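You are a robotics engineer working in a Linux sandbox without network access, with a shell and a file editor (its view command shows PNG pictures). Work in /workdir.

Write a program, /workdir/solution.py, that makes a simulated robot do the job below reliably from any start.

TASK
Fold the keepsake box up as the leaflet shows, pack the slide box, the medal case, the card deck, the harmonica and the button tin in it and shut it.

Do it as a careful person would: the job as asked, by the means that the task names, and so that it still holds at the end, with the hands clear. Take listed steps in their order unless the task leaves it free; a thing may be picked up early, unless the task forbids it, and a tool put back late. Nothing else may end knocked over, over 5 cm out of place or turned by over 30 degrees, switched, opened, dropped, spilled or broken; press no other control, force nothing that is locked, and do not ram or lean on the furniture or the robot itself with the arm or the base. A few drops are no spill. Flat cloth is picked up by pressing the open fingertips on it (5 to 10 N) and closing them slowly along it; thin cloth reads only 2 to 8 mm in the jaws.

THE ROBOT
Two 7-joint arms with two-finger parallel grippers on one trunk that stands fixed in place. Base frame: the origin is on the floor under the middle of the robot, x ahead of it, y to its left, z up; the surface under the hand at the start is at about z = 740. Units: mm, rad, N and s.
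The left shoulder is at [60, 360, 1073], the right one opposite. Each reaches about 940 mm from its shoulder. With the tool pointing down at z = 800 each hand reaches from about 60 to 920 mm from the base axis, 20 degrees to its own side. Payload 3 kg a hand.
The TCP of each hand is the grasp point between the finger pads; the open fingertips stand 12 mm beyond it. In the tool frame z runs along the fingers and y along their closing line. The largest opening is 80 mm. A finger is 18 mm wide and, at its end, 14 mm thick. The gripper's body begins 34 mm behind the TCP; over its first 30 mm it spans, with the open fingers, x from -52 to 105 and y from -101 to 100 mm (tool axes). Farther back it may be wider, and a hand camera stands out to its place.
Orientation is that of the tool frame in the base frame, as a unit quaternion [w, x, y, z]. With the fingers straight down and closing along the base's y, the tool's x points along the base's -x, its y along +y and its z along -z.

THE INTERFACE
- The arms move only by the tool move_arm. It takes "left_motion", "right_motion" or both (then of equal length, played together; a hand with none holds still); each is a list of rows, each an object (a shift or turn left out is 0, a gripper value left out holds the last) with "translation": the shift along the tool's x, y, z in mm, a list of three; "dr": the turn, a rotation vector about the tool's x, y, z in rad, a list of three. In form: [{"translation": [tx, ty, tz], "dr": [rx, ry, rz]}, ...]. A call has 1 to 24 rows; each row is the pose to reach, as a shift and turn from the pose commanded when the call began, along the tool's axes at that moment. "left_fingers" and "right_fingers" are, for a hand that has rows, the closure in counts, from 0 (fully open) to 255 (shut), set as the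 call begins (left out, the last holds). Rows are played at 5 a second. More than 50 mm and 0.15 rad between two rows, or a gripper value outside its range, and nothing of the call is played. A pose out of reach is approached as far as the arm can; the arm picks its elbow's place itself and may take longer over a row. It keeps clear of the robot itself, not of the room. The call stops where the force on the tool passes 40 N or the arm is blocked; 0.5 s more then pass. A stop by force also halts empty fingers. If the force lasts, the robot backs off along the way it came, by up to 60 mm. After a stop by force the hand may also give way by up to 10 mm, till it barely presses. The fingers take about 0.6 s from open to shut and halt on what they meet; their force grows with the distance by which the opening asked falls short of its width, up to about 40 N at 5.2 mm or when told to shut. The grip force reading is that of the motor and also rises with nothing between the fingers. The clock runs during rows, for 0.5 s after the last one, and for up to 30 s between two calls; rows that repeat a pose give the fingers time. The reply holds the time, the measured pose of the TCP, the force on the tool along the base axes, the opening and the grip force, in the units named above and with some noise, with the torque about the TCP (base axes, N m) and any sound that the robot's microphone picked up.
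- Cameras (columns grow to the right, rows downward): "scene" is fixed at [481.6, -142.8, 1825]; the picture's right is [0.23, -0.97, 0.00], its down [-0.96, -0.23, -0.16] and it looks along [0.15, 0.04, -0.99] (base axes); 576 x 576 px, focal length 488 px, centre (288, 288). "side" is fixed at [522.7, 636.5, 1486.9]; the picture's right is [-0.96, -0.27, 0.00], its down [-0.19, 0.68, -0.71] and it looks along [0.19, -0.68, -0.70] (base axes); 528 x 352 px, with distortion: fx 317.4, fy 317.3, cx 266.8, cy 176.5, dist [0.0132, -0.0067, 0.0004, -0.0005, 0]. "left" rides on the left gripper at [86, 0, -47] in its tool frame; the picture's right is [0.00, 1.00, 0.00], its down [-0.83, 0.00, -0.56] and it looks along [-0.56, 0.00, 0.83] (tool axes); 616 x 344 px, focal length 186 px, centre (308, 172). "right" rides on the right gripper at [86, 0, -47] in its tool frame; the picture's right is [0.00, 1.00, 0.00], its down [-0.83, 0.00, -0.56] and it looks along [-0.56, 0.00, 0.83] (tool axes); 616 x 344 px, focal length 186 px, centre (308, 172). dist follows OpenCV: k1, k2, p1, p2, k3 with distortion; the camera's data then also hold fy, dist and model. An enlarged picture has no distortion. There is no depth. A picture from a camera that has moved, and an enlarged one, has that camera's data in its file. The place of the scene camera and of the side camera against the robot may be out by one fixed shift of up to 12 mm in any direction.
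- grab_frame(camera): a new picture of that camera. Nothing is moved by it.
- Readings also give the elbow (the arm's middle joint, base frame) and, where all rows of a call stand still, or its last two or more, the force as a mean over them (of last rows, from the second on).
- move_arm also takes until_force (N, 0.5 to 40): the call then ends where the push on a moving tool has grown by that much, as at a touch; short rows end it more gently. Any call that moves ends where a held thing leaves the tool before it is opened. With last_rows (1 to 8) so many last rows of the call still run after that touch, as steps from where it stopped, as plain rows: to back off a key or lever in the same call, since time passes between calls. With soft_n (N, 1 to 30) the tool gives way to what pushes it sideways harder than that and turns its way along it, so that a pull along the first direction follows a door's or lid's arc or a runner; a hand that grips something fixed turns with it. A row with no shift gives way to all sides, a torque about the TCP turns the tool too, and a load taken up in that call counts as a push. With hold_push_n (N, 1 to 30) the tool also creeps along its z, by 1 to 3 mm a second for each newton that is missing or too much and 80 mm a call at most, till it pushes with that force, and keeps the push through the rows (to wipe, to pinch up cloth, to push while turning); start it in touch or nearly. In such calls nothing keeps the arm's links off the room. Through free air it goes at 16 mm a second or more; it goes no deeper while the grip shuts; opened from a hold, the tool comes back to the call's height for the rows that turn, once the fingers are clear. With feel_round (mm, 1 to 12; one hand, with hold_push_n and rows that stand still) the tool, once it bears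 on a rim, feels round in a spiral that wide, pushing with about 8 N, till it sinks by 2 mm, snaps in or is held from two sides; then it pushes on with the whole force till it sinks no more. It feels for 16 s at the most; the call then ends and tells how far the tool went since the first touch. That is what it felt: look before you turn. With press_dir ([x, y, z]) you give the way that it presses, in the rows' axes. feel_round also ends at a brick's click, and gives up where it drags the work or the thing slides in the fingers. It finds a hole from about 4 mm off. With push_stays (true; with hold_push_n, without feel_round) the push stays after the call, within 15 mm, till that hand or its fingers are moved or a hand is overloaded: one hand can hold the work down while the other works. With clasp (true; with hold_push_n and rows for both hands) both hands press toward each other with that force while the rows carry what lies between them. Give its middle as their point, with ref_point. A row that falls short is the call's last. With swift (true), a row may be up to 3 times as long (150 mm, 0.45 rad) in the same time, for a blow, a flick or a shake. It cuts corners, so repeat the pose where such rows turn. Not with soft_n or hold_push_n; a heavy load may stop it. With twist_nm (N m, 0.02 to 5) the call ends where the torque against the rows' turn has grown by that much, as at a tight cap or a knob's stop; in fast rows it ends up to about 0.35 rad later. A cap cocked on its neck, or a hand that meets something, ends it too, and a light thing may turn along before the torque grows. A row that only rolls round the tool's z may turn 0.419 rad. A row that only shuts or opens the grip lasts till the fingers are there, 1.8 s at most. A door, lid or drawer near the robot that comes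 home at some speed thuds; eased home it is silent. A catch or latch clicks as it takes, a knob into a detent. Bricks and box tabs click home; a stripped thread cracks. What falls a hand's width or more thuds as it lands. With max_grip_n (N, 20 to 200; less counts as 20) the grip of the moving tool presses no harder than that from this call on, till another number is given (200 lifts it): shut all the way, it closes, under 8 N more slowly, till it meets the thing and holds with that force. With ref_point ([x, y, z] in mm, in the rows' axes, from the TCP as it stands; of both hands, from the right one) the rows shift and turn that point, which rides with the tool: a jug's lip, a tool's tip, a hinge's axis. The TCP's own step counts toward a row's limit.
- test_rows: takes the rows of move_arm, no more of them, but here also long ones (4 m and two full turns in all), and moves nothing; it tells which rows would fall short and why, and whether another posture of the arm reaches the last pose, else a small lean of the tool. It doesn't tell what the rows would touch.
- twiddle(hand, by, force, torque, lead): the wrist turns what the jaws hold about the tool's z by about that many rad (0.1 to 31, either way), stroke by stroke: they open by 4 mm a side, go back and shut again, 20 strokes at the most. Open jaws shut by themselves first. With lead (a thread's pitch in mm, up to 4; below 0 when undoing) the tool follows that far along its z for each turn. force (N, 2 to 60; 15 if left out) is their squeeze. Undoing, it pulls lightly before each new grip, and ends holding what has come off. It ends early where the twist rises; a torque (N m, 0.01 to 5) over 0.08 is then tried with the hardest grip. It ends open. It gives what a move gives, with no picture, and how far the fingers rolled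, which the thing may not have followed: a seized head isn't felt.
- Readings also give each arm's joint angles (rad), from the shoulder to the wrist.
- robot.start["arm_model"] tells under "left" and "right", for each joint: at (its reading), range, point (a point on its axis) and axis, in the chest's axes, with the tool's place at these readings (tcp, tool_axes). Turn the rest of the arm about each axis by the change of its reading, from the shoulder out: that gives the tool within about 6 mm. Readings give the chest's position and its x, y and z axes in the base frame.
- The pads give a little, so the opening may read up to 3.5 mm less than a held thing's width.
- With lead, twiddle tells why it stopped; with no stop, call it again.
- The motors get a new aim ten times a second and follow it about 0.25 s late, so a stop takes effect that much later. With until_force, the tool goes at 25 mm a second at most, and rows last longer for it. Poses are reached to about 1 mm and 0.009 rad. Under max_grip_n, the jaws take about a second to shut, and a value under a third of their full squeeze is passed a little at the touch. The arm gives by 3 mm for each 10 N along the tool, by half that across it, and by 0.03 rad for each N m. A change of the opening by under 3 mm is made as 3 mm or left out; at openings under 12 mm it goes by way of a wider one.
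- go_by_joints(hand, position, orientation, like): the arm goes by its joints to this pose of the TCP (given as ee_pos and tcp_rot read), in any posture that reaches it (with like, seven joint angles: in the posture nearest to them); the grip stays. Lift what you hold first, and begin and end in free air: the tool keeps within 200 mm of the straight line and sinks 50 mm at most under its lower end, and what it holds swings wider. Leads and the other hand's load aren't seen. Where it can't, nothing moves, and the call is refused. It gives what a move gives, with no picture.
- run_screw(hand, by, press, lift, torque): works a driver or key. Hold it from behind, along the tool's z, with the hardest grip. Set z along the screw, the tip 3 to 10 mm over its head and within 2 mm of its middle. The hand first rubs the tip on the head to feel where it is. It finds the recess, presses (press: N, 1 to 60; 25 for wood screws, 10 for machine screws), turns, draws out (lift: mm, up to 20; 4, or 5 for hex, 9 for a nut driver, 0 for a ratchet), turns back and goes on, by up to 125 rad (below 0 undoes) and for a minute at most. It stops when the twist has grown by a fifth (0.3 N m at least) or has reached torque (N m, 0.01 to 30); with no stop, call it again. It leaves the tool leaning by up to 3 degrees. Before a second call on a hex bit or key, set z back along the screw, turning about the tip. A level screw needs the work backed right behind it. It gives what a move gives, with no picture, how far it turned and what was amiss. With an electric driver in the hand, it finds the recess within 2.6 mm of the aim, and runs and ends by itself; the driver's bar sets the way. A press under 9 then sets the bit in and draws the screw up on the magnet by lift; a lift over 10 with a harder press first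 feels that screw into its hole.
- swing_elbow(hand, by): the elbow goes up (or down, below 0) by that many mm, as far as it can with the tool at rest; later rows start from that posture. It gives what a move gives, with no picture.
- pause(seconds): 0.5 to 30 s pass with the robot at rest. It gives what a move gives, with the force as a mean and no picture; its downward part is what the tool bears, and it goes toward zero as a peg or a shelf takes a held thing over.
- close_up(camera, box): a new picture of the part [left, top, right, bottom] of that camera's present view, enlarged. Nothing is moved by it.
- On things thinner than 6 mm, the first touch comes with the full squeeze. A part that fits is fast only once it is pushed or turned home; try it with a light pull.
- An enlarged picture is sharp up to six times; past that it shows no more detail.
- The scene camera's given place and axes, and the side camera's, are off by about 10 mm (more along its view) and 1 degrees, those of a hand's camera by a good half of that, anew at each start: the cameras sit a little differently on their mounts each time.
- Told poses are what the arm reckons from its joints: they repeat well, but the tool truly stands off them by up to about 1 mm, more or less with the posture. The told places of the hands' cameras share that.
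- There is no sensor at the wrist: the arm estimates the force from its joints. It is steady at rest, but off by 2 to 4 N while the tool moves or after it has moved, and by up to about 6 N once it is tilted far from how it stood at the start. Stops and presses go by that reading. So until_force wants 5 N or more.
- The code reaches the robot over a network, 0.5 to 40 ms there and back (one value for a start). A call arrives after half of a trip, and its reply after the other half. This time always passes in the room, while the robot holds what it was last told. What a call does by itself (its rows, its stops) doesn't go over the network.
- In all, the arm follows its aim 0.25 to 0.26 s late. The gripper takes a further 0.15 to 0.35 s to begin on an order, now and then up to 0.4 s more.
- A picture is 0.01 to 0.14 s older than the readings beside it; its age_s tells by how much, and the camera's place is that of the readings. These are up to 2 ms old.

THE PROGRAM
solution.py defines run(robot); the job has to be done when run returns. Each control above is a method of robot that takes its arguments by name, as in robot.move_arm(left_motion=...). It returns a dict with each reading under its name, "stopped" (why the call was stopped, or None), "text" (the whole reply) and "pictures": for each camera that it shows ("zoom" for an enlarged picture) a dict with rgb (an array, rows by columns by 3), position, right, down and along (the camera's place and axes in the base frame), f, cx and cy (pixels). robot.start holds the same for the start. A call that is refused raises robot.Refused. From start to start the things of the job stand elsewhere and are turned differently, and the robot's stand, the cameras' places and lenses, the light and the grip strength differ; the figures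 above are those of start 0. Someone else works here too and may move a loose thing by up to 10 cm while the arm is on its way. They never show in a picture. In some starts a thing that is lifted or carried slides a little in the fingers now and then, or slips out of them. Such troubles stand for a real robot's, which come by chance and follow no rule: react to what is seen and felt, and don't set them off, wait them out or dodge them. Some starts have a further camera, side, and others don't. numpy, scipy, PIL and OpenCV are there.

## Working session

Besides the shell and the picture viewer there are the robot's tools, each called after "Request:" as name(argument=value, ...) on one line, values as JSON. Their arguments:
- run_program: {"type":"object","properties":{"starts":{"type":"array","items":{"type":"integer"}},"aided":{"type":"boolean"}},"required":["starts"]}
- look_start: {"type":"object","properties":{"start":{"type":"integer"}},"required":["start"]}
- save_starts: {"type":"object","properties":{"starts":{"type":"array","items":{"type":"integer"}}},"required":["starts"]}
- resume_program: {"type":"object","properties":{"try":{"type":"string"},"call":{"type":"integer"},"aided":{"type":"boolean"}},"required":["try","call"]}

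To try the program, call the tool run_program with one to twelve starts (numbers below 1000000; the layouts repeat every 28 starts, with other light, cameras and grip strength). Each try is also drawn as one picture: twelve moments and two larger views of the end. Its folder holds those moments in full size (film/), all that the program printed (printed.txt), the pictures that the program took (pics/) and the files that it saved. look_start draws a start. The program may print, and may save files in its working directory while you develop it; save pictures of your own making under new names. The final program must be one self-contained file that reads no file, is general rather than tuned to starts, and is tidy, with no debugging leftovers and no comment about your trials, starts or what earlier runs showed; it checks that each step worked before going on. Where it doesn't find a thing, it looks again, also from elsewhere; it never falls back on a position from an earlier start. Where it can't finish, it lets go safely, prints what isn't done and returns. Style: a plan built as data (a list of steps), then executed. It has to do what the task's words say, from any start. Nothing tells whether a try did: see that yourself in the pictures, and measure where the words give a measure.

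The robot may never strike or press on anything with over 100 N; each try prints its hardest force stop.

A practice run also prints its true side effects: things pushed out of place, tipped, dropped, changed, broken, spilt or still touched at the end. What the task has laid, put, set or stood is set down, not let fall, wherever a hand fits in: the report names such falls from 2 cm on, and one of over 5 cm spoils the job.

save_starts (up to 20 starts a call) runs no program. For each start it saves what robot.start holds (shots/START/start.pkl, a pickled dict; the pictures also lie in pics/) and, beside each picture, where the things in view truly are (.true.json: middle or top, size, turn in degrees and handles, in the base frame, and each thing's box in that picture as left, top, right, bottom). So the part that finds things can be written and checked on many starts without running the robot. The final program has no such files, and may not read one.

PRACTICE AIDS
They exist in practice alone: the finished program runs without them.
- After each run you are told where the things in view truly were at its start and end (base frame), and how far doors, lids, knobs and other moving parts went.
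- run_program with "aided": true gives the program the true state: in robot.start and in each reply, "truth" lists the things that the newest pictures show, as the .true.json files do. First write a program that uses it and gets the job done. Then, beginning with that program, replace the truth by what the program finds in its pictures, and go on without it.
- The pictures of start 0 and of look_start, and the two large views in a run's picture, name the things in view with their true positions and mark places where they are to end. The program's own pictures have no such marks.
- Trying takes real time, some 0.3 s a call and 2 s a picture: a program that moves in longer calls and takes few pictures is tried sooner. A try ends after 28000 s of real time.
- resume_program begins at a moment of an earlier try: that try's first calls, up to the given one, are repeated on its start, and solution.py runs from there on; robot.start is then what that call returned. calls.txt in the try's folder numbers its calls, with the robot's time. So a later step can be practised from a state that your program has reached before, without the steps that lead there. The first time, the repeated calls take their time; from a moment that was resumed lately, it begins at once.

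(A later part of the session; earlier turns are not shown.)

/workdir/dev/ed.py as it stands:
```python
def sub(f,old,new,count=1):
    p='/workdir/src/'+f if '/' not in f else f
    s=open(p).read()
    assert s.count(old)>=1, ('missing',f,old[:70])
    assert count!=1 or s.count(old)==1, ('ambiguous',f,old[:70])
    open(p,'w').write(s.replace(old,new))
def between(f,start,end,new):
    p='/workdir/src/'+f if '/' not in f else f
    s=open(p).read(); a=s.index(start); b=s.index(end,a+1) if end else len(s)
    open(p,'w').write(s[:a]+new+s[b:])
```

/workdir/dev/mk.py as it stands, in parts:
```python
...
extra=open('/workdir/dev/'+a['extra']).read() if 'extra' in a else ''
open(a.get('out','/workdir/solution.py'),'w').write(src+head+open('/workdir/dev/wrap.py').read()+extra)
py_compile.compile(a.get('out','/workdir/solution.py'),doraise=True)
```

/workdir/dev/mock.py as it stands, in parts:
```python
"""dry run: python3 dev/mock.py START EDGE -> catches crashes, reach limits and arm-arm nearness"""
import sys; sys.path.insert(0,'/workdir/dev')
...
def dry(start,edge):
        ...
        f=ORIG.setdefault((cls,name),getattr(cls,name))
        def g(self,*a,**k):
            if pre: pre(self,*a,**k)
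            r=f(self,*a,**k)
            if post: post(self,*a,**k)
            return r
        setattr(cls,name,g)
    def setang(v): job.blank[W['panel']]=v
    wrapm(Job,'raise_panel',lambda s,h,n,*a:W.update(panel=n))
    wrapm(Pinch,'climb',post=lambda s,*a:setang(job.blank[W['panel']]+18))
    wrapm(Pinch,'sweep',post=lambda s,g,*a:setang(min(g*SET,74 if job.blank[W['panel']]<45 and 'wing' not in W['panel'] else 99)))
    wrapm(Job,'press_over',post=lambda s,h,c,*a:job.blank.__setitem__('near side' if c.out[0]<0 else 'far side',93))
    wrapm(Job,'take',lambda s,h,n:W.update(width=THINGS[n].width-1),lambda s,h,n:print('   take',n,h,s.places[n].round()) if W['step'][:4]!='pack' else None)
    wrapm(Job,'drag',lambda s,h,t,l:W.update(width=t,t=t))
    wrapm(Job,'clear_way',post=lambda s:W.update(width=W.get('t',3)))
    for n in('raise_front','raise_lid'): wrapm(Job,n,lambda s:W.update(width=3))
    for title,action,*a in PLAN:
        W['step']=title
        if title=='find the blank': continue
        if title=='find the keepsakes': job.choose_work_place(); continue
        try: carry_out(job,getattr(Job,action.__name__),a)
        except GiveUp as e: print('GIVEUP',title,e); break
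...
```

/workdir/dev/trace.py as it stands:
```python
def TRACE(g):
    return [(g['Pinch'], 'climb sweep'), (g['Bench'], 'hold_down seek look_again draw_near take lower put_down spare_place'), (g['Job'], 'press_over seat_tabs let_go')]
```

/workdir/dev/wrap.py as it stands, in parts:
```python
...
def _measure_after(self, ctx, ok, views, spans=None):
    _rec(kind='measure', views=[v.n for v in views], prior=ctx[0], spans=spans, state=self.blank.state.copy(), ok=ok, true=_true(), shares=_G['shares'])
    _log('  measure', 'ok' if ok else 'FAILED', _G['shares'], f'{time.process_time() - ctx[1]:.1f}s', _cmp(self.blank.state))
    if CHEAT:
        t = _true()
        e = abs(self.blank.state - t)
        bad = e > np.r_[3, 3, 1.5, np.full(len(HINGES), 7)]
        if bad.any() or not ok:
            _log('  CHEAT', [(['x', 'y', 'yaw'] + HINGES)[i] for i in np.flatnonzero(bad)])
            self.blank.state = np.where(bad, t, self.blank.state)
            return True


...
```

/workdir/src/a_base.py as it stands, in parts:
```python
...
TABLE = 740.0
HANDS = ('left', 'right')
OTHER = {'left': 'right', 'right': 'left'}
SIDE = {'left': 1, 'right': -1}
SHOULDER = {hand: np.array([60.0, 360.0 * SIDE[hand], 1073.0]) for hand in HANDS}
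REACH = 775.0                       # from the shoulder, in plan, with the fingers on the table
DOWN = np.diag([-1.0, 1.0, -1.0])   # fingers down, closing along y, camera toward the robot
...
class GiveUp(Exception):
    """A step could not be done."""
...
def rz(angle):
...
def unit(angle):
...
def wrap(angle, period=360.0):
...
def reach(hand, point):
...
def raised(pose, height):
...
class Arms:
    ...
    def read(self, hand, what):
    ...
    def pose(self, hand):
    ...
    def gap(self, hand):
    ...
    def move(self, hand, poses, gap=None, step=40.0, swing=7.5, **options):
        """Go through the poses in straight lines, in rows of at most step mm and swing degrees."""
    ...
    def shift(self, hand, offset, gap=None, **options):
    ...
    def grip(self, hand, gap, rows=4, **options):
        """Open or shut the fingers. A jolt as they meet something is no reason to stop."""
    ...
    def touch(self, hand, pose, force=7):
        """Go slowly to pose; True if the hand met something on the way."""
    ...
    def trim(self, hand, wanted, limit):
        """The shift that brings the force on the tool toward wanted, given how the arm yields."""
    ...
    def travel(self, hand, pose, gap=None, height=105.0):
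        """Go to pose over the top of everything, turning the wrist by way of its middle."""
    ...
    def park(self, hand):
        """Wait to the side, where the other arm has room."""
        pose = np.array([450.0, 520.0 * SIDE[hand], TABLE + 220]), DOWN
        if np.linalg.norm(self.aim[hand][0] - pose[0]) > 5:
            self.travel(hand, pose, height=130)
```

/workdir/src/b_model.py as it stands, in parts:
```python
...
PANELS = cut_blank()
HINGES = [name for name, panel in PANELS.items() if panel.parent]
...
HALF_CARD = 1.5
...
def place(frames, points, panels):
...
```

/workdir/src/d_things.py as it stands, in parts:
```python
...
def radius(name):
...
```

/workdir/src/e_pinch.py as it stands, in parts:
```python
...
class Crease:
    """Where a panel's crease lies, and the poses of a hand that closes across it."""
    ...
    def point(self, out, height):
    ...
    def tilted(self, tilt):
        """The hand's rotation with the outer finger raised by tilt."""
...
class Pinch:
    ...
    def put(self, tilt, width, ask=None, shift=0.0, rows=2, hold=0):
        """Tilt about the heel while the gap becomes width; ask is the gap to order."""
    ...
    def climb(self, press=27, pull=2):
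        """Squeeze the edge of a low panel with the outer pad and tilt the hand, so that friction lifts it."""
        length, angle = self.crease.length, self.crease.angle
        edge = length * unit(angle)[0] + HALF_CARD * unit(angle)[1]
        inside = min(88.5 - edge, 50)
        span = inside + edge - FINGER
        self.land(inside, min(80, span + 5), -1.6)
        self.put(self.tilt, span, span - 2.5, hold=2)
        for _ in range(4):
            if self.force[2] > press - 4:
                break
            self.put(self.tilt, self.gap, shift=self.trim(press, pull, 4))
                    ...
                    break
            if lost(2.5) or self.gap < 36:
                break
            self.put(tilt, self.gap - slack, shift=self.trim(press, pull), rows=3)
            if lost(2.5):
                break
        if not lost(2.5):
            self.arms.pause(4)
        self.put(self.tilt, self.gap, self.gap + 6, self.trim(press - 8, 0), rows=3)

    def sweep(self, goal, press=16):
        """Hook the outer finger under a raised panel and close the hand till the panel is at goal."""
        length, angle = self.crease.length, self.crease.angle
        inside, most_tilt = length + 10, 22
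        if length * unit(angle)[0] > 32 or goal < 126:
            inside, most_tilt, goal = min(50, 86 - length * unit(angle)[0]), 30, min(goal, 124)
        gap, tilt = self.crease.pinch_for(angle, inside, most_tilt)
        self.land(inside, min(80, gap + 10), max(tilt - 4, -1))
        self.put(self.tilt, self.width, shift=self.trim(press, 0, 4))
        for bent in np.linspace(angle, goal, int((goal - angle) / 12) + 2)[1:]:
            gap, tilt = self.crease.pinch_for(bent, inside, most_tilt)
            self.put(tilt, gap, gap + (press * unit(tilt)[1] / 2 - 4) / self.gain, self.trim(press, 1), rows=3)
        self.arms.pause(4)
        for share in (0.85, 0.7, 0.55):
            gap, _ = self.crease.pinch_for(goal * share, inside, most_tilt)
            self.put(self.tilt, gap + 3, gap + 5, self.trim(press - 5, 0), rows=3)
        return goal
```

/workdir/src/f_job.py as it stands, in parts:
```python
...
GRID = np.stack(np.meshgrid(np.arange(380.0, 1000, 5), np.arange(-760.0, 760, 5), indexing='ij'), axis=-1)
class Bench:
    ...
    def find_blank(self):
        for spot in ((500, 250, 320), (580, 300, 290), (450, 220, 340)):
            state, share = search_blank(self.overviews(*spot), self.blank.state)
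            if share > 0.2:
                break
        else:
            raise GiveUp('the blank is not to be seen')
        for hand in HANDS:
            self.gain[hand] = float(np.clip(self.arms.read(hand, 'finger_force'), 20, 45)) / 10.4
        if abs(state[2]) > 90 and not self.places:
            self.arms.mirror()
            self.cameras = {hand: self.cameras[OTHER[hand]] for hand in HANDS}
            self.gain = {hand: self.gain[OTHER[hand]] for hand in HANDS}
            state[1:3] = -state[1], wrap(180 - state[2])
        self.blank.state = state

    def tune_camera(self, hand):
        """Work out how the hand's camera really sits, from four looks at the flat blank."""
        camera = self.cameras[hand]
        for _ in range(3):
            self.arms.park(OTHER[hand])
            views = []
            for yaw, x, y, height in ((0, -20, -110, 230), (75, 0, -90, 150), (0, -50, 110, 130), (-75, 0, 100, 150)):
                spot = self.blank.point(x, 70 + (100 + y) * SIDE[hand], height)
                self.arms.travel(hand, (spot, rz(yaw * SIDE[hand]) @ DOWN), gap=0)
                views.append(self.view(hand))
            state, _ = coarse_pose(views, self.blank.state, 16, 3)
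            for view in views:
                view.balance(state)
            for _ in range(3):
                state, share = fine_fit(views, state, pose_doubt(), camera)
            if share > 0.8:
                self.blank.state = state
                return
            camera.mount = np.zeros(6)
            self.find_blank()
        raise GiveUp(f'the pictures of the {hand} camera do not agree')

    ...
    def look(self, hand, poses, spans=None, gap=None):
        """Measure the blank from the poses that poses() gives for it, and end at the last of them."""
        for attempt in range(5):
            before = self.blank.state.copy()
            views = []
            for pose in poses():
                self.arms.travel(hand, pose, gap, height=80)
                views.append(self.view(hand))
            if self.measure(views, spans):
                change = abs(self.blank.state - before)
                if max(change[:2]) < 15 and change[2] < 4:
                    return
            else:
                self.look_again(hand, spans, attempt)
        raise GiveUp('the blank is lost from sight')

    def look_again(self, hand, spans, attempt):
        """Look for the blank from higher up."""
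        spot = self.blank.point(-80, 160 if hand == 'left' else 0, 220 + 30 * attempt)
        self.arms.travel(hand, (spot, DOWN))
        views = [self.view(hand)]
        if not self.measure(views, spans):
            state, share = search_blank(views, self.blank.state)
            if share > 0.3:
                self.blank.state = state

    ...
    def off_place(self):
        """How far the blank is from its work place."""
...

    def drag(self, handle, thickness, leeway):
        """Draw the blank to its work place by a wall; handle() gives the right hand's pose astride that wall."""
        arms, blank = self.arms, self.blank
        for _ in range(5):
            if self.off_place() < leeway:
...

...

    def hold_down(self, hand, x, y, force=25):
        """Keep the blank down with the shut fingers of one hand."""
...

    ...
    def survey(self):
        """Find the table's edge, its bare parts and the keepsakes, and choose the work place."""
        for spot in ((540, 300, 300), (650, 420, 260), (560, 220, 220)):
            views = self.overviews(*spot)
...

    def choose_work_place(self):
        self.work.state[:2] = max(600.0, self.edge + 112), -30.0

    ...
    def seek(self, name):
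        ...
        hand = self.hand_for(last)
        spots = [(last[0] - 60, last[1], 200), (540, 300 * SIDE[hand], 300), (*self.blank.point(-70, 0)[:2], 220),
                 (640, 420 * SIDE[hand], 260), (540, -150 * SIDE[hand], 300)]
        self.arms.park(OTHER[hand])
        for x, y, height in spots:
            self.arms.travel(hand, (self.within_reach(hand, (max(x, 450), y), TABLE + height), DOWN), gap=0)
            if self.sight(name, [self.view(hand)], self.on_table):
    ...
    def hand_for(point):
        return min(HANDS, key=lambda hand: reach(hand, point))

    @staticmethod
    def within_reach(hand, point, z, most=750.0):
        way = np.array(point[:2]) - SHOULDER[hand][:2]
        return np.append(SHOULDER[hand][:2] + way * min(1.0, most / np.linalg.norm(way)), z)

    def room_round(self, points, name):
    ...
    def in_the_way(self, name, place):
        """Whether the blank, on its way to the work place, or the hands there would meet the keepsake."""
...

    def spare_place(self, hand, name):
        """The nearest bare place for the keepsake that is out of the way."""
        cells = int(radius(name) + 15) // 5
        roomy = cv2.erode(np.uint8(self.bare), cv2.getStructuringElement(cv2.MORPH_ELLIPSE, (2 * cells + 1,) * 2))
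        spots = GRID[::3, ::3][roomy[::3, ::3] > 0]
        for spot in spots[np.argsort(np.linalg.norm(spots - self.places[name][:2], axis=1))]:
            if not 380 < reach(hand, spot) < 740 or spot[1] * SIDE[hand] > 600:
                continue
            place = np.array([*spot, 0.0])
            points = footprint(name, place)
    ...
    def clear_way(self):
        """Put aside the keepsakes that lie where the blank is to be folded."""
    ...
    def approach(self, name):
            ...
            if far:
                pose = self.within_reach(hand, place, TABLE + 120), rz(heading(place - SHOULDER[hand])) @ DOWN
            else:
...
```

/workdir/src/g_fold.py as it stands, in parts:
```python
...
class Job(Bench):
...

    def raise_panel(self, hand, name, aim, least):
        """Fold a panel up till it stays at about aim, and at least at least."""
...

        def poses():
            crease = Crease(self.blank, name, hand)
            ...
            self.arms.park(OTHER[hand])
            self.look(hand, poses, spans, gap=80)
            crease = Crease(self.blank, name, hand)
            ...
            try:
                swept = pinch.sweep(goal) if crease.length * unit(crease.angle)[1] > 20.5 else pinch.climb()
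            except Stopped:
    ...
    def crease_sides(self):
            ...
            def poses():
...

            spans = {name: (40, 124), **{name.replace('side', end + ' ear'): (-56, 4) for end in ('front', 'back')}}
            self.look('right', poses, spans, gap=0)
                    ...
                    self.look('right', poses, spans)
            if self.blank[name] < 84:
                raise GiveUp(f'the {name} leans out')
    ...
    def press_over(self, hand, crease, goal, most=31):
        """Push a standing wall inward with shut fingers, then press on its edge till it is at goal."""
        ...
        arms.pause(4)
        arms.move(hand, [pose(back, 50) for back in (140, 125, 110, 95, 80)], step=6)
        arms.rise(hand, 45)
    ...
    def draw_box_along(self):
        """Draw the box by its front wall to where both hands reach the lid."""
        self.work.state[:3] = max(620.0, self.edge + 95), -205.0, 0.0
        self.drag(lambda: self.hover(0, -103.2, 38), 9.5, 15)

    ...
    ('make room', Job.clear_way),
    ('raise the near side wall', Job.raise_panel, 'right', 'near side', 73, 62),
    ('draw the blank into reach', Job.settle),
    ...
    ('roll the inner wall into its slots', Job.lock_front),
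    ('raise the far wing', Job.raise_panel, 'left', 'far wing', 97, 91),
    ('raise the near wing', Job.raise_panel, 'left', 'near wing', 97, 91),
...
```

View /workdir/tmp/m.png

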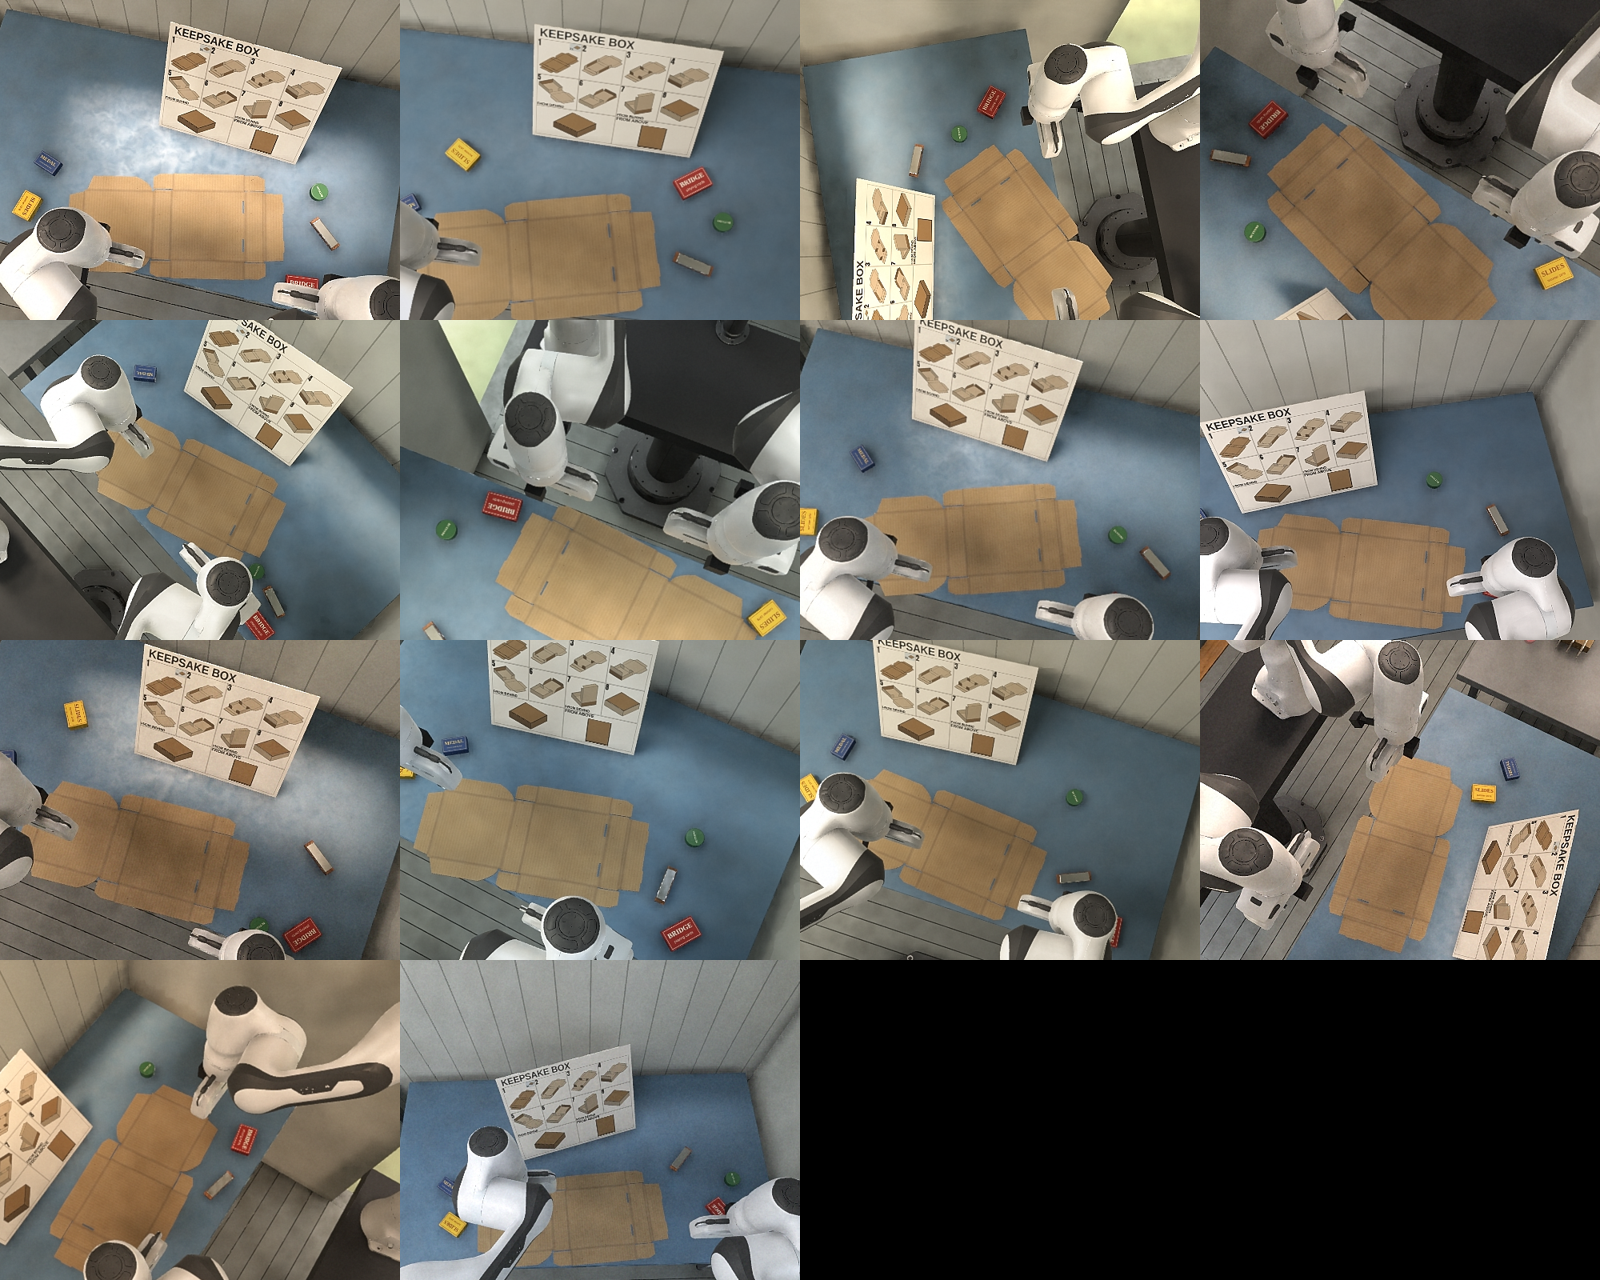

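```bash
cd /workdir; cat > tmp/p1.py <<'E'
import sys; sys.path.insert(0,'dev')
from ed import *
sub('a_base.py',"np.array([450.0, 520.0 * SIDE[hand], TABLE + 220]), DOWN","np.array([350.0, 410.0 * SIDE[hand], TABLE + 230]), DOWN")
sub('f_job.py',"float(np.clip(self.arms.read(hand, 'finger_force'), 20, 45)) / 10.4","float(np.clip(self.arms.read(hand, 'finger_force') / 8.2, 2, 5))")
sub('f_job.py','''from four looks at the flat blank."""''','''from high and low looks at the flat blank."""''')
sub('f_job.py','''            for yaw, x, y, height in ((0, -20, -110, 230), (75, 0, -90, 150), (0, -50, 110, 130), (-75, 0, 100, 150)):
                spot = self.blank.point(x, 70 + (100 + y) * SIDE[hand], height)
                self.arms.travel(hand, (spot, rz(yaw * SIDE[hand]) @ DOWN), gap=0)
''','''            for yaw, x, y, height in ((0, -20, -110, 230), (75, 0, -90, 150), (90, -90, -30, 85), (0, -50, 110, 110),
                                      (-75, 0, 100, 150), (-90, -90, -30, 85)):
                spot = self.blank.point(x, 70 + (100 + y) * SIDE[hand], height)
                self.arms.travel(hand, (self.within_reach(hand, spot), rz(yaw * SIDE[hand]) @ DOWN), gap=0, height=85)
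''')
sub('f_job.py','''            for pose in poses():
                self.arms.travel(hand, pose, gap, height=80)
''','''            for point, rotation in poses():
                self.arms.travel(hand, (self.within_reach(hand, point), rotation), gap, height=80)
''')
sub('f_job.py','''        self.arms.travel(hand, (spot, DOWN))
        views''','''        self.arms.travel(hand, (self.within_reach(hand, spot), DOWN))
        views''')
sub('f_job.py','''    def within_reach(hand, point, z, most=750.0):
        way = np.array(point[:2]) - SHOULDER[hand][:2]
        return np.append(SHOULDER[hand][:2] + way * min(1.0, most / np.linalg.norm(way)), z)
''','''    def within_reach(hand, point, most=REACH - 10):
        way = np.array(point[:2]) - SHOULDER[hand][:2]
        return np.append(SHOULDER[hand][:2] + way * min(1.0, most / np.linalg.norm(way)), point[2])
''')
sub('f_job.py',"(self.within_reach(hand, (max(x, 450), y), TABLE + height), DOWN), gap=0)","(self.within_reach(hand, (max(x, 450), y, TABLE + height), 740), DOWN), gap=0)")
sub('f_job.py',"pose = self.within_reach(hand, place, TABLE + 120), rz","pose = self.within_reach(hand, (*place[:2], TABLE + 120), 750), rz")
sub('f_job.py',"(650, 420, 260)","(650, 400, 260)")
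sub('f_job.py',"spots = [(last[0] - 60, last[1], 200), (540, 300 * SIDE[hand], 300), (*self.blank.point(-70, 0)[:2], 220),\n                 (640, 420 * SIDE[hand], 260)","spots = [(last[0] - 60, np.clip(last[1], -420, 420), 200), (540, 300 * SIDE[hand], 300),\n                 (*self.blank.point(-70, 0)[:2], 220), (640, 400 * SIDE[hand], 260)")
between('f_job.py','    def drag(self','    def hold_down','''    def drag(self, hand, handle, thickness, leeway):
        """Draw the blank to its work place by a wall; handle() gives the hand's pose astride that wall."""
        arms, blank = self.arms, self.blank
        for _ in range(5):
            if self.off_place() < leeway:
                return
            self.clear_way()
            arms.park(OTHER[hand])
            self.look(hand, lambda: [raised(handle(), 80)], gap=36)
            if self.off_place() < leeway or any(self.in_the_way(*item) for item in self.places.items()):
                continue
            p, r = handle()
            arms.move(hand, [(p - 40 * r[:, 2], r)])
            if not arms.touch(hand, (p, r), 9):
                arms.grip(hand, 0, rows=6, max_grip_n=20)
                if abs(arms.gap(hand) - thickness) < 3:
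                    blank.state[:3] = self.work.state[:3]
                    arms.move(hand, [handle()], step=12, swing=2)
                arms.grip(hand, 36, max_grip_n=200)
            arms.shift(hand, -40 * arms.aim[hand][1][:, 2])
            self.look(hand, lambda: [raised(handle(), 80)])
        raise GiveUp('the blank cannot be drawn to where the hands reach it')

    def settle(self, leeway=12.0):
        """Bring the blank back to its work place by the near side wall."""
        hand = self.hand_for(self.blank.point(-100, 0))

        def handle():
            crease = Crease(self.blank, 'near side', hand)
            out, height = 38 * unit(crease.angle)
            return crease.point(out, HALF_CARD + height), crease.tilted(crease.angle - 90)

        self.drag(hand, handle, 3.5, leeway)

''')
sub('f_job.py','''        return min(HANDS, key=lambda hand: reach(hand, point))''','''        return 'left' if point[1] > 40 else 'right\'''')
between('f_job.py','    def spare_place','            if not 380 <','''    def spare_place(self, hand, name):
        """The nearest bare place for the keepsake that is out of the way, and not by an end of the table."""
        cells = int(radius(name) + 15) // 5
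        roomy = cv2.erode(np.uint8(self.bare), cv2.getStructuringElement(cv2.MORPH_ELLIPSE, (2 * cells + 1,) * 2))
        spots = GRID[::3, ::3][roomy[::3, ::3] > 0]
        low, high = GRID[0, np.flatnonzero(self.bare.sum(axis=0) > 20)[[0, -1]], 1]
        by_end = np.maximum(0, 115 - np.minimum(spots[:, 1] - low, high - spots[:, 1]))
        for spot in spots[np.argsort(np.linalg.norm(spots - self.places[name][:2], axis=1) + 20 * by_end)]:
''')
sub('e_pinch.py','''        self.put(self.tilt, self.gap, self.gap + 6, self.trim(press - 8, 0), rows=3)
''','''        for _ in range(3):
            wider = min(80, self.gap + 8)
            self.put(self.tilt, wider - 1.5, wider, self.trim(press - 8, 0), rows=3)
''')
sub('e_pinch.py','''        length, angle = self.crease.length, self.crease.angle
        inside, most_tilt = length + 10, 22''','''        length, angle = self.crease.length, self.crease.angle - 4
        inside, most_tilt = length + 10, 22''')
sub('e_pinch.py','''        for bent in np.linspace(angle, goal, int((goal - angle) / 12) + 2)[1:]:''','''        for bent in np.linspace(angle + 6, goal, int((goal - angle) / 12) + 2):''')
between('g_fold.py','    def raise_panel','        def poses','''    def raise_panel(self, name, aim, least):
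        """Fold a panel up till it stays at about aim, and at least at least."""
        hand = self.hand_for(self.blank.point(*PANELS[name].hinge))

''')
sub('g_fold.py',"self.look(hand, poses, spans, gap=80)","self.look(hand, poses, {name: (-4, 124)}, gap=80)")
sub('g_fold.py',"unit(crease.angle)[1] > 20.5","unit(crease.angle)[1] > 23")
between('g_fold.py',"            spans = {name: (40, 124)","            if self.blank[name] < 84",'''            ears = [name.replace('side', end + ' ear') for end in ('front', 'back')]
            self.look('right', poses, {name: (40, 124)}, gap=0)
            for goal in (160, 164, 168):
                if self.blank[name] < 90:
                    self.press_over('right', Crease(self.blank, name, 'right'), goal)
                    self.blank[ears[0]] = self.blank[ears[1]] = -42
                    self.look('right', poses, {name: (40, 124), ears[1]: (-56, 4)})
''')
sub('g_fold.py',"arms.move(hand, [pose(back, 50) for back in (140, 125, 110, 95, 80)], step=6)","arms.move(hand, [pose(150, 47), pose(135, 43), pose(120, 43), pose(105, 43), pose(90, 43, 3)], step=6)")
sub('g_fold.py',"self.drag(lambda: self.hover","self.drag('right', lambda: self.hover")
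s=open('src/g_fold.py').read().replace("Job.raise_panel, 'right', ","Job.raise_panel, ").replace("Job.raise_panel, 'left', ","Job.raise_panel, ");open('src/g_fold.py','w').write(s)
sub('dev/mock.py',"lambda s,h,n,*a:W.update(panel=n)","lambda s,n,*a:W.update(panel=n)")
sub('dev/mock.py',"lambda s,h,t,l:","lambda s,k,h,t,l:")
sub('dev/wrap.py',"np.r_[3, 3, 1.5, np.full(len(HINGES), 7)]","np.r_[4, 6, 2, np.full(len(HINGES), 9)]")
E
python3 tmp/p1.py && time python3 dev/mock.py 0:460 3:530 12:500 5:545
```

```text
   take medal case left [ 750.  326. -110.]
   take slide box left [614. 346. 165.]
0 edge 460.0 time 1161
   ('crease the side walls upright', 'near') -14 [661.0, -33.0, 770.0]
   ('fold the back ears in', 'near') -14 [510.0, 80.0, 870.0]
   ('raise the front wall', 'near') -16 [600.0, -132.0, 828.0]
   ('roll the inner wall into its slots', 'near') -22 [600.0, -127.0, 778.0]
   ('pack the slide box', 'reach left') 114 [638.0, -69.0, 763.0]
   ('pack the card deck', 'reach left') 92 [638.0, -69.0, 870.0]
   ('raise the back wall and the lid', 'reach right') 390 [590.0, 185.0, 837.0]
   take harmonica right [ 734. -314.  112.]
   take card deck right [ 598. -293.  -10.]
3 edge 530.0 time 1156
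   ('crease the side walls upright', 'near') -29 [703.0, -32.0, 770.0]
   ('fold the back ears in', 'near') -27 [552.0, 80.0, 870.0]
   ('raise the front wall', 'near') -16 [642.0, -132.0, 828.0]
   ('roll the inner wall into its slots', 'near') -22 [642.0, -127.0, 778.0]
   ('pack the medal case', 'reach left') 9 [685.0, 12.0, 763.0]
   ('pack the slide box', 'reach left') 185 [680.0, -69.0, 763.0]
   ('pack the card deck', 'reach left') 164 [680.0, -69.0, 870.0]
   ('pack the button tin', 'reach right') 27 [858.0, -151.0, 777.0]
   ('raise the back wall and the lid', 'reach right') 394 [595.0, 185.0, 837.0]
   take harmonica left [511. 193. -77.]
   take card deck left [ 524.  358. -102.]
12 edge 500.0 time 1171
   ('fold the back ears in', 'near') -23 [522.0, -80.0, 870.0]
   ('raise the front wall', 'near') -16 [612.0, 132.0, 828.0]
   ('roll the inner wall into its slots', 'near') -22 [612.0, 127.0, 778.0]
   ('pack the card deck', 'reach right') 30 [573.0, 65.0, 763.0]
   ('raise the back wall and the lid', 'near') -54 [590.0, -185.0, 837.0]
   take medal case left [684. 371. -71.]
   take slide box left [520. 317. -32.]
5 edge 545.0 time 1163
   ('crease the side walls upright', 'reach right') 5 [797.0, -30.0, 791.0]
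   ('fold the back ears in', 'reach left') 57 [819.0, 104.0, 766.0]
   ('fold the back ears in', 'near') -27 [567.0, 80.0, 870.0]
   ('raise the front wall', 'near') -16 [657.0, -132.0, 828.0]
   ('roll the inner wall into its slots', 'near') -22 [657.0, -127.0, 778.0]
   ('pack the medal case', 'reach left') 36 [700.0, 12.0, 763.0]
   ('pack the slide box', 'reach left') 213 [695.0, -69.0, 763.0]
   ('pack the card deck', 'reach left') 193 [695.0, -69.0, 870.0]
   ('raise the back wall and the lid', 'reach right') 402 [610.0, 185.0, 837.0]
real	1m22.967s
user	1m21.199s
sys	0m0.099s
```

```bash
cd /workdir; python3 - <<'E'
import sys; sys.path.insert(0,'dev')
from ed import *
sub('f_job.py',"max(600.0, self.edge + 112), -30.0","max(600.0, self.edge + 85), -30.0")
sub('g_fold.py',"max(620.0, self.edge + 95), -205.0","max(620.0, self.edge + 85), -205.0")
E
python3 dev/mk.py cheat=1
```

```text
(no output)
```

Request:
run_program(starts=[0,3,5,10,12], aided=true)

```text
start 0: the program ran to its end; ended at 607 s after 510 calls; force stops 1, the hardest at 50 N; side effects: none; picture: runs/082_start0/film.png
truly, at the start (base frame, mm): keepsake box middle [678.0, -171.0, 741.0], turned 12.0 degrees; slide box middle [614.0, 346.0, 750.0], turned 165.0 degrees; keepsake box inside top [678.0, -169.0, 743.0], turned 12.0 degrees; medal case middle [750.0, 326.0, 750.0], turned -110.0 degrees; card deck middle [568.0, -459.0, 749.0], turned -84.0 degrees; harmonica middle [729.0, -497.0, 749.0], turned 48.0 degrees; button tin middle [844.0, -459.0, 750.0], turned 35.0 degrees; keepsake box left lid wing middle [510.0, 63.0, 741.0], turned to 0.0 degrees (shut 90.0, open 0.0); keepsake box lid middle [626.0, 83.0, 741.0], turned to 0.0 degrees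 (shut 90.0, open 0.0); keepsake box left back ear middle [527.0, -68.0, 741.0], turned to 0.0 degrees (shut 90.0, open 0.0); keepsake box back wall middle [652.0, -41.0, 741.0], turned to -0.0 degrees (shut 90.0, open 0.0); keepsake box lid flap middle [601.0, 203.0, 741.0], turned to 0.0 degrees (shut 90.0, open 0.0); keepsake box right lid wing middle [740.0, 110.0, 741.0], turned to 0.0 degrees (shut 90.0, open 0.0); keepsake box left front ear middle [581.0, -326.0, 741.0], turned to -0.0 degrees (shut 90.0, open 0.0); keepsake box left side middle [554.0, -197.0, 741.0], turned to 0.0 degrees (shut 90.0, open 0.0); keepsake box right back ear middle [776.0, -16.0, 741.0], turned to 0.0 degrees (shut 90.0, open 0.0)
truly, at the end (base frame, mm): keepsake box middle [604.0, -29.0, 742.0], turned 1.0 degrees; slide box middle [619.0, 455.0, 750.0], turned -180.0 degrees; keepsake box inside top [604.0, -27.0, 743.0], turned 1.0 degrees; medal case middle [785.0, 424.0, 750.0], turned -180.0 degrees; card deck middle [568.0, -459.0, 749.0], turned -84.0 degrees; harmonica middle [729.0, -497.0, 749.0], turned 48.0 degrees; button tin middle [844.0, -459.0, 750.0], turned 35.0 degrees; keepsake box front wall middle [606.0, -161.0, 742.0], turned to 0.0 degrees (shut 90.0, open 0.0); keepsake box wall top middle [606.0, -190.0, 742.0], turned to 0.3 degrees (shut 90.0, open 0.0); keepsake box inner wall middle [606.0, -219.0, 742.0], turned to 0.0 degrees (shut 90.0, open 0.0); keepsake box left back ear middle [486.0, 95.0, 768.0], turned to -38.7 degrees (shut 90.0, open 0.0); keepsake box back wall middle [603.0, 103.0, 742.0], turned to -0.1 degrees (shut 90.0, open 0.0); keepsake box left front ear middle [488.0, -156.0, 768.0], turned to -38.4 degrees (shut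 90.0, open 0.0); keepsake box right back ear middle [677.0, 76.0, 768.0], turned to 87.1 degrees (shut 90.0, open 0.0); keepsake box right front ear middle [727.0, -153.0, 767.0], turned to -41.1 degrees (shut 90.0, open 0.0); keepsake box left side middle [505.0, -30.0, 767.0], turned to 94.7 degrees (shut 90.0, open 0.0)
truly, parts that move: keepsake box left lid wing turns from 90 (shut) to 0 (open) degrees: 0 at the start, 0 to 0 on the way, 0 at the end; keepsake box lid turns from 90 (shut) to 0 (open) degrees: 0 at the start, 0 to 0.3 on the way, 0.3 at the end; keepsake box left back ear turns from 90 (shut) to 0 (open) degrees: 0 at the start, -73.7 to 0 on the way, -38.7 at the end; keepsake box back wall turns from 90 (shut) to 0 (open) degrees: -0 at the start, -0.4 to 0.1 on the way, -0.1 at the end; keepsake box lid flap turns from 90 (shut) to 0 (open) degrees: 0 at the start, 0 to 0 on the way, 0 at the end; keepsake box right lid wing turns from 90 (shut) to 0 (open) degrees: 0 at the start, 0 to 0.1 on the way, 0.1 at the end; keepsake box left front ear turns from 90 (shut) to 0 (open) degrees: -0 at the start, -73.3 to -0 on the way, -38.4 at the end; keepsake box left side turns from 90 (shut) to 0 (open) degrees: 0 at the start, 0 to 160.8 on the way, 94.7 at the end
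GAVE UP fold the back ears in out of reach call 509 t 606

start 3: the program ran to its end; ended at 85 s after 71 calls; force stops 0; side effects: none; picture: runs/082_start3/film.png
truly, at the start (base frame, mm): keepsake box middle [671.0, 14.0, 741.0], turned -13.0 degrees; slide box middle [556.0, 502.0, 750.0], turned 146.0 degrees; keepsake box inside top [671.0, 16.0, 743.0], turned -13.0 degrees; medal case middle [727.0, 562.0, 750.0], turned -13.0 degrees; card deck middle [598.0, -293.0, 749.0], turned -10.0 degrees; harmonica middle [734.0, -314.0, 749.0], turned 112.0 degrees; button tin middle [853.0, -152.0, 750.0], turned -177.0 degrees; keepsake box left front ear middle [518.0, -87.0, 741.0], turned to -0.0 degrees (shut 90.0, open 0.0); keepsake box inner wall middle [629.0, -171.0, 741.0], turned to 0.0 degrees (shut 90.0, open 0.0); keepsake box wall top middle [635.0, -143.0, 741.0], turned to -0.0 degrees (shut 90.0, open 0.0); keepsake box front wall middle [642.0, -115.0, 741.0], turned to -0.0 degrees (shut 90.0, open 0.0); keepsake box left lid wing middle [615.0, 296.0, 741.0], turned to 0.0 degrees (shut 90.0, open 0.0); keepsake box left side middle [547.0, 42.0, 741.0], turned to 0.0 degrees (shut 90.0, open 0.0); keepsake box lid middle [728.0, 267.0, 741.0], turned to 0.0 degrees (shut 90.0, open 0.0); keepsake box left back ear middle [576.0, 171.0, 741.0], turned to 0.0 degrees (shut 90.0, open 0.0); keepsake box lid flap middle [755.0, 387.0, 741.0], turned to 0.0 degrees (shut 90.0, open 0.0)
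truly, at the end (base frame, mm): keepsake box middle [671.0, 14.0, 741.0], turned -13.0 degrees; slide box middle [556.0, 502.0, 750.0], turned 146.0 degrees; keepsake box inside top [671.0, 16.0, 743.0], turned -13.0 degrees; medal case middle [727.0, 562.0, 750.0], turned -13.0 degrees; card deck middle [598.0, -293.0, 749.0], turned -10.0 degrees; harmonica middle [678.0, -400.0, 749.0], turned -180.0 degrees; button tin middle [853.0, -152.0, 750.0], turned -177.0 degrees; keepsake box inner wall middle [629.0, -171.0, 741.0], turned to 0.0 degrees (shut 90.0, open 0.0); keepsake box wall top middle [635.0, -143.0, 741.0], turned to -0.0 degrees (shut 90.0, open 0.0); keepsake box front wall middle [642.0, -115.0, 741.0], turned to -0.0 degrees (shut 90.0, open 0.0); keepsake box left front ear middle [518.0, -87.0, 741.0], turned to -0.0 degrees (shut 90.0, open 0.0); keepsake box right front ear middle [765.0, -143.0, 741.0], turned to -0.0 degrees (shut 90.0, open 0.0); keepsake box left side middle [547.0, 42.0, 741.0], turned to 0.0 degrees (shut 90.0, open 0.0); keepsake box right side middle [795.0, -14.0, 741.0], turned to 0.0 degrees (shut 90.0, open 0.0); keepsake box left lid wing middle [615.0, 296.0, 741.0], turned to 0.0 degrees (shut 90.0, open 0.0); keepsake box left back ear middle [576.0, 171.0, 741.0], turned to 0.0 degrees (shut 90.0, open 0.0)
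truly, parts that move: keepsake box left front ear turns from 90 (shut) to 0 (open) degrees: -0 at the start, -0 to -0 on the way, -0 at the end; keepsake box inner wall turns from 90 (shut) to 0 (open) degrees: 0 at the start, 0 to 0 on the way, 0 at the end; keepsake box wall top turns from 90 (shut) to 0 (open) degrees: -0 at the start, -0 to -0 on the way, -0 at the end; keepsake box front wall turns from 90 (shut) to 0 (open) degrees: -0 at the start, -0 to -0 on the way, -0 at the end; keepsake box left lid wing turns from 90 (shut) to 0 (open) degrees: 0 at the start, 0 to 0 on the way, 0 at the end; keepsake box left side turns from 90 (shut) to 0 (open) degrees: 0 at the start, 0 to 0 on the way, 0 at the end; keepsake box lid turns from 90 (shut) to 0 (open) degrees: 0 at the start, 0 to 0 on the way, 0 at the end; keepsake box left back ear turns from 90 (shut) to 0 (open) degrees: 0 at the start, 0 to 0 on the way, 0 at the end
GAVE UP make room there is no room to put the card deck aside call 69 t 82

start 5: the program ran to its end; ended at 965 s after 727 calls; force stops 5, the hardest at 46 N; side effects: none; picture: runs/082_start5/film.png
truly, at the start (base frame, mm): keepsake box middle [604.0, -97.0, 741.0], turned -6.0 degrees; slide box middle [520.0, 317.0, 750.0], turned -32.0 degrees; keepsake box inside top [604.0, -95.0, 743.0], turned -6.0 degrees; medal case middle [684.0, 371.0, 750.0], turned -71.0 degrees; card deck middle [502.0, -373.0, 749.0], turned -84.0 degrees; harmonica middle [858.0, -383.0, 749.0], turned 59.0 degrees; button tin middle [606.0, -476.0, 750.0], turned -9.0 degrees; keepsake box left front ear middle [464.0, -216.0, 741.0], turned to -0.0 degrees (shut 90.0, open 0.0); keepsake box wall top middle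 [588.0, -257.0, 741.0], turned to -0.0 degrees (shut 90.0, open 0.0); keepsake box inner wall middle [585.0, -285.0, 741.0], turned to 0.0 degrees (shut 90.0, open 0.0); keepsake box front wall middle [591.0, -228.0, 741.0], turned to -0.0 degrees (shut 90.0, open 0.0); keepsake box left side middle [477.0, -84.0, 741.0], turned to 0.0 degrees (shut 90.0, open 0.0); keepsake box left back ear middle [490.0, 47.0, 741.0], turned to 0.0 degrees (shut 90.0, open 0.0); keepsake box left lid wing middle [512.0, 176.0, 741.0], turned to 0.0 degrees (shut 90.0, open 0.0); keepsake box back wall middle [616.0, 35.0, 741.0], turned to -0.0 degrees (shut 90.0, open 0.0); keepsake box lid middle [629.0, 161.0, 741.0], turned to 0.0 degrees (shut 90.0, open 0.0)
truly, at the end (base frame, mm): keepsake box middle [604.0, -22.0, 742.0], turned 0.0 degrees; slide box middle [516.0, 456.0, 750.0], turned 0.0 degrees; keepsake box inside top [604.0, -21.0, 743.0], turned 0.0 degrees; medal case middle [634.0, 455.0, 750.0], turned 0.0 degrees; card deck middle [502.0, -373.0, 749.0], turned -84.0 degrees; harmonica middle [858.0, -383.0, 749.0], turned 59.0 degrees; button tin middle [606.0, -476.0, 750.0], turned -9.0 degrees; keepsake box inner wall middle [605.0, -156.0, 808.0], turned to 1.1 degrees (shut 90.0, open 0.0); keepsake box wall top middle [605.0, -164.0, 781.0], turned to 61.9 degrees (shut 90.0, open 0.0); keepsake box front wall middle [605.0, -147.0, 760.0], turned to 44.7 degrees (shut 90.0, open 0.0); keepsake box left front ear middle [534.0, -127.0, 766.0], turned to 88.4 degrees (shut 90.0, open 0.0); keepsake box right front ear middle [677.0, -126.0, 767.0], turned to 87.4 degrees (shut 90.0, open 0.0); keepsake box left back ear middle [531.0, 84.0, 766.0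], turned to 81.8 degrees (shut 90.0, open 0.0); keepsake box right back ear middle [676.0, 84.0, 767.0], turned to 84.9 degrees (shut 90.0, open 0.0); keepsake box back wall middle [603.0, 110.0, 741.0], turned to -0.0 degrees (shut 90.0, open 0.0); keepsake box left side middle [504.0, -23.0, 767.0], turned to 91.9 degrees (shut 90.0, open 0.0)
truly, parts that move: keepsake box left front ear turns from 90 (shut) to 0 (open) degrees: -0 at the start, -74.9 to 141.8 on the way, 88.4 at the end; keepsake box wall top turns from 90 (shut) to 0 (open) degrees: -0 at the start, -0 to 109.1 on the way, 61.9 at the end; keepsake box inner wall turns from 90 (shut) to 0 (open) degrees: 0 at the start, -5.7 to 14.7 on the way, 1.1 at the end; keepsake box front wall turns from 90 (shut) to 0 (open) degrees: -0 at the start, -0.1 to 82.1 on the way, 44.7 at the end; keepsake box left side turns from 90 (shut) to 0 (open) degrees: 0 at the start, 0 to 161.2 on the way, 91.9 at the end; keepsake box left back ear turns from 90 (shut) to 0 (open) degrees: 0 at the start, -75.3 to 149.2 on the way, 81.8 at the end; keepsake box left lid wing turns from 90 (shut) to 0 (open) degrees: 0 at the start, 0 to 0.1 on the way, 0.1 at the end; keepsake box back wall turns from 90 (shut) to 0 (open) degrees: -0 at the start, -0.3 to 1 on the way, -0 at the end
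GAVE UP roll the inner wall into its slots stopped in row 2 (right hand): the force on the tool passed its limit at 46 N (the readings are from after the stop); the commanded pose is now the measured one call 726 t 963

start 10: the program ran to its end; ended at 1184 s after 845 calls; force stops 5, the hardest at 40 N; side effects: none; picture: runs/082_start10/film.png
truly, at the start (base frame, mm): keepsake box middle [622.0, -43.0, 741.0], turned -4.0 degrees; slide box middle [656.0, 464.0, 750.0], turned 52.0 degrees; keepsake box inside top [622.0, -42.0, 743.0], turned -4.0 degrees; medal case middle [811.0, 419.0, 750.0], turned -10.0 degrees; card deck middle [537.0, -503.0, 749.0], turned -175.0 degrees; harmonica middle [652.0, -360.0, 749.0], turned 114.0 degrees; button tin middle [883.0, -291.0, 750.0], turned -138.0 degrees; keepsake box inner wall middle [607.0, -232.0, 741.0], turned to 0.0 degrees (shut 90.0, open 0.0); keepsake box left front ear middle [485.0, -166.0, 741.0], turned to -0.0 degrees (shut 90.0, open 0.0); keepsake box wall top middle [610.0, -204.0, 741.0], turned to -0.0 degrees (shut 90.0, open 0.0); keepsake box left back ear middle [505.0, 97.0, 741.0], turned to 0.0 degrees (shut 90.0, open 0.0); keepsake box back wall middle [632.0, 88.0, 741.0], turned to -0.0 degrees (shut 90.0, open 0.0); keepsake box front wall middle [612.0, -175.0, 741.0], turned to -0.0 degrees (shut 90.0, open 0.0); keepsake box left lid wing middle [524.0, 227.0, 741.0], turned to 0.0 degrees (shut 90.0, open 0.0); keepsake box lid middle [641.0, 215.0, 741.0], turned to 0.0 degrees (shut 90.0, open 0.0); keepsake box left side middle [495.0, -34.0, 741.0], turned to 0.0 degrees (shut 90.0, open 0.0)
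truly, at the end (base frame, mm): keepsake box middle [602.0, -16.0, 742.0], turned 0.0 degrees; slide box middle [656.0, 464.0, 750.0], turned 52.0 degrees; keepsake box inside top [602.0, -14.0, 743.0], turned 0.0 degrees; medal case middle [811.0, 419.0, 750.0], turned -10.0 degrees; card deck middle [537.0, -503.0, 749.0], turned -175.0 degrees; harmonica middle [652.0, -360.0, 749.0], turned 114.0 degrees; button tin middle [883.0, -291.0, 750.0], turned -138.0 degrees; keepsake box inner wall middle [601.0, -150.0, 809.0], turned to 1.3 degrees (shut 90.0, open 0.0); keepsake box wall top middle [601.0, -157.0, 781.0], turned to 58.8 degrees (shut 90.0, open 0.0); keepsake box front wall middle [601.0, -140.0, 760.0], turned to 45.8 degrees (shut 90.0, open 0.0); keepsake box left front ear middle [527.0, -122.0, 769.0], turned to 83.2 degrees (shut 90.0, open 0.0); keepsake box right front ear middle [674.0, -121.0, 767.0], turned to 86.7 degrees (shut 90.0, open 0.0); keepsake box left back ear middle [528.0, 90.0, 769.0], turned to 84.5 degrees (shut 90.0, open 0.0); keepsake box right back ear middle [676.0, 89.0, 767.0], turned to 85.4 degrees (shut 90.0, open 0.0); keepsake box back wall middle [603.0, 116.0, 741.0], turned to -0.0 degrees (shut 90.0, open 0.0); keepsake box left side middle [499.0, -15.0, 767.0], turned to 86.2 degrees (shut 90.0, open 0.0)
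truly, parts that move: keepsake box inner wall turns from 90 (shut) to 0 (open) degrees: 0 at the start, -5.1 to 14.5 on the way, 1.3 at the end; keepsake box left front ear turns from 90 (shut) to 0 (open) degrees: -0 at the start, -74.3 to 143.8 on the way, 83.2 at the end; keepsake box wall top turns from 90 (shut) to 0 (open) degrees: -0 at the start, -0 to 108.9 on the way, 58.8 at the end; keepsake box left back ear turns from 90 (shut) to 0 (open) degrees: 0 at the start, -74.8 to 151 on the way, 84.5 at the end; keepsake box back wall turns from 90 (shut) to 0 (open) degrees: -0 at the start, -0.2 to 1.9 on the way, -0 at the end; keepsake box front wall turns from 90 (shut) to 0 (open) degrees: -0 at the start, -0.1 to 84.6 on the way, 45.8 at the end; keepsake box left lid wing turns from 90 (shut) to 0 (open) degrees: 0 at the start, 0 to 0.1 on the way, 0.1 at the end; keepsake box lid turns from 90 (shut) to 0 (open) degrees: 0 at the start, 0 to 0.2 on the way, -0 at the end
GAVE UP roll the inner wall into its slots stopped in row 2 (right hand): the force on the tool passed its limit at 40 N (the readings are from after the stop); the commanded pose is now the measured one call 844 t 1183

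start 12: the program ran to its end; ended at 985 s after 741 calls; force stops 2, the hardest at 45 N; side effects: none; picture: runs/082_start12/film.png
truly, at the start (base frame, mm): keepsake box middle [708.0, 6.0, 741.0], turned -173.0 degrees; slide box middle [570.0, 421.0, 750.0], turned 119.0 degrees; keepsake box inside top [708.0, 4.0, 743.0], turned -173.0 degrees; medal case middle [722.0, 385.0, 750.0], turned 34.0 degrees; card deck middle [524.0, -358.0, 749.0], turned 102.0 degrees; harmonica middle [511.0, -193.0, 749.0], turned 77.0 degrees; button tin middle [907.0, -398.0, 750.0], turned 85.0 degrees; keepsake box right lid wing middle [623.0, -269.0, 741.0], turned to 0.0 degrees (shut 90.0, open 0.0); keepsake box right front ear middle [566.0, 122.0, 741.0], turned to -0.0 degrees (shut 90.0, open 0.0); keepsake box lid middle [739.0, -252.0, 741.0], turned to 0.0 degrees (shut 90.0, open 0.0); keepsake box right back ear middle [598.0, -140.0, 741.0], turned to 0.0 degrees (shut 90.0, open 0.0); keepsake box inner wall middle [685.0, 194.0, 741.0], turned to 0.0 degrees (shut 90.0, open 0.0); keepsake box wall top middle [688.0, 166.0, 741.0], turned to -0.0 degrees (shut 90.0, open 0.0); keepsake box front wall middle [692.0, 137.0, 741.0], turned to -0.0 degrees (shut 90.0, open 0.0); keepsake box lid flap middle [754.0, -373.0, 741.0], turned to 0.0 degrees (shut 90.0, open 0.0); keepsake box right side middle [582.0, -10.0, 741.0], turned to 0.0 degrees (shut 90.0, open 0.0)
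truly, at the end (base frame, mm): keepsake box middle [238.0, 341.0, 53.0], turned 18.0 degrees; slide box middle [570.0, 421.0, 750.0], turned 119.0 degrees; keepsake box inside top [239.0, 339.0, 51.0], turned 18.0 degrees; medal case middle [722.0, 385.0, 750.0], turned 34.0 degrees; card deck middle [724.0, -486.0, 749.0], turned 180.0 degrees; harmonica middle [592.0, -470.0, 749.0], turned 0.0 degrees; button tin middle [907.0, -398.0, 750.0], turned 85.0 degrees
truly, parts that move: keepsake box right lid wing turns from 90 (shut) to 0 (open) degrees: 0 at the start, 0 to 0.1 on the way, 0.1 at the end; keepsake box right front ear turns from 90 (shut) to 0 (open) degrees: -0 at the start, -74.3 to 143.6 on the way, 89.2 at the end; keepsake box lid turns from 90 (shut) to 0 (open) degrees: 0 at the start, 0 to 0.2 on the way, -0 at the end; keepsake box right back ear turns from 90 (shut) to 0 (open) degrees: 0 at the start, -74.7 to 148.7 on the way, 84.8 at the end; keepsake box inner wall turns from 90 (shut) to 0 (open) degrees: 0 at the start, -6 to 106 on the way, 66.6 at the end; keepsake box wall top turns from 90 (shut) to 0 (open) degrees: -0 at the start, -0.1 to 108.9 on the way, 59.7 at the end; keepsake box front wall turns from 90 (shut) to 0 (open) degrees: -0 at the start, -0.1 to 90.6 on the way, 80.6 at the end; keepsake box lid flap turns from 90 (shut) to 0 (open) degrees: 0 at the start, 0 to 0 on the way, 0 at the end
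GAVE UP roll the inner wall into its slots out of reach call 740 t 983
```

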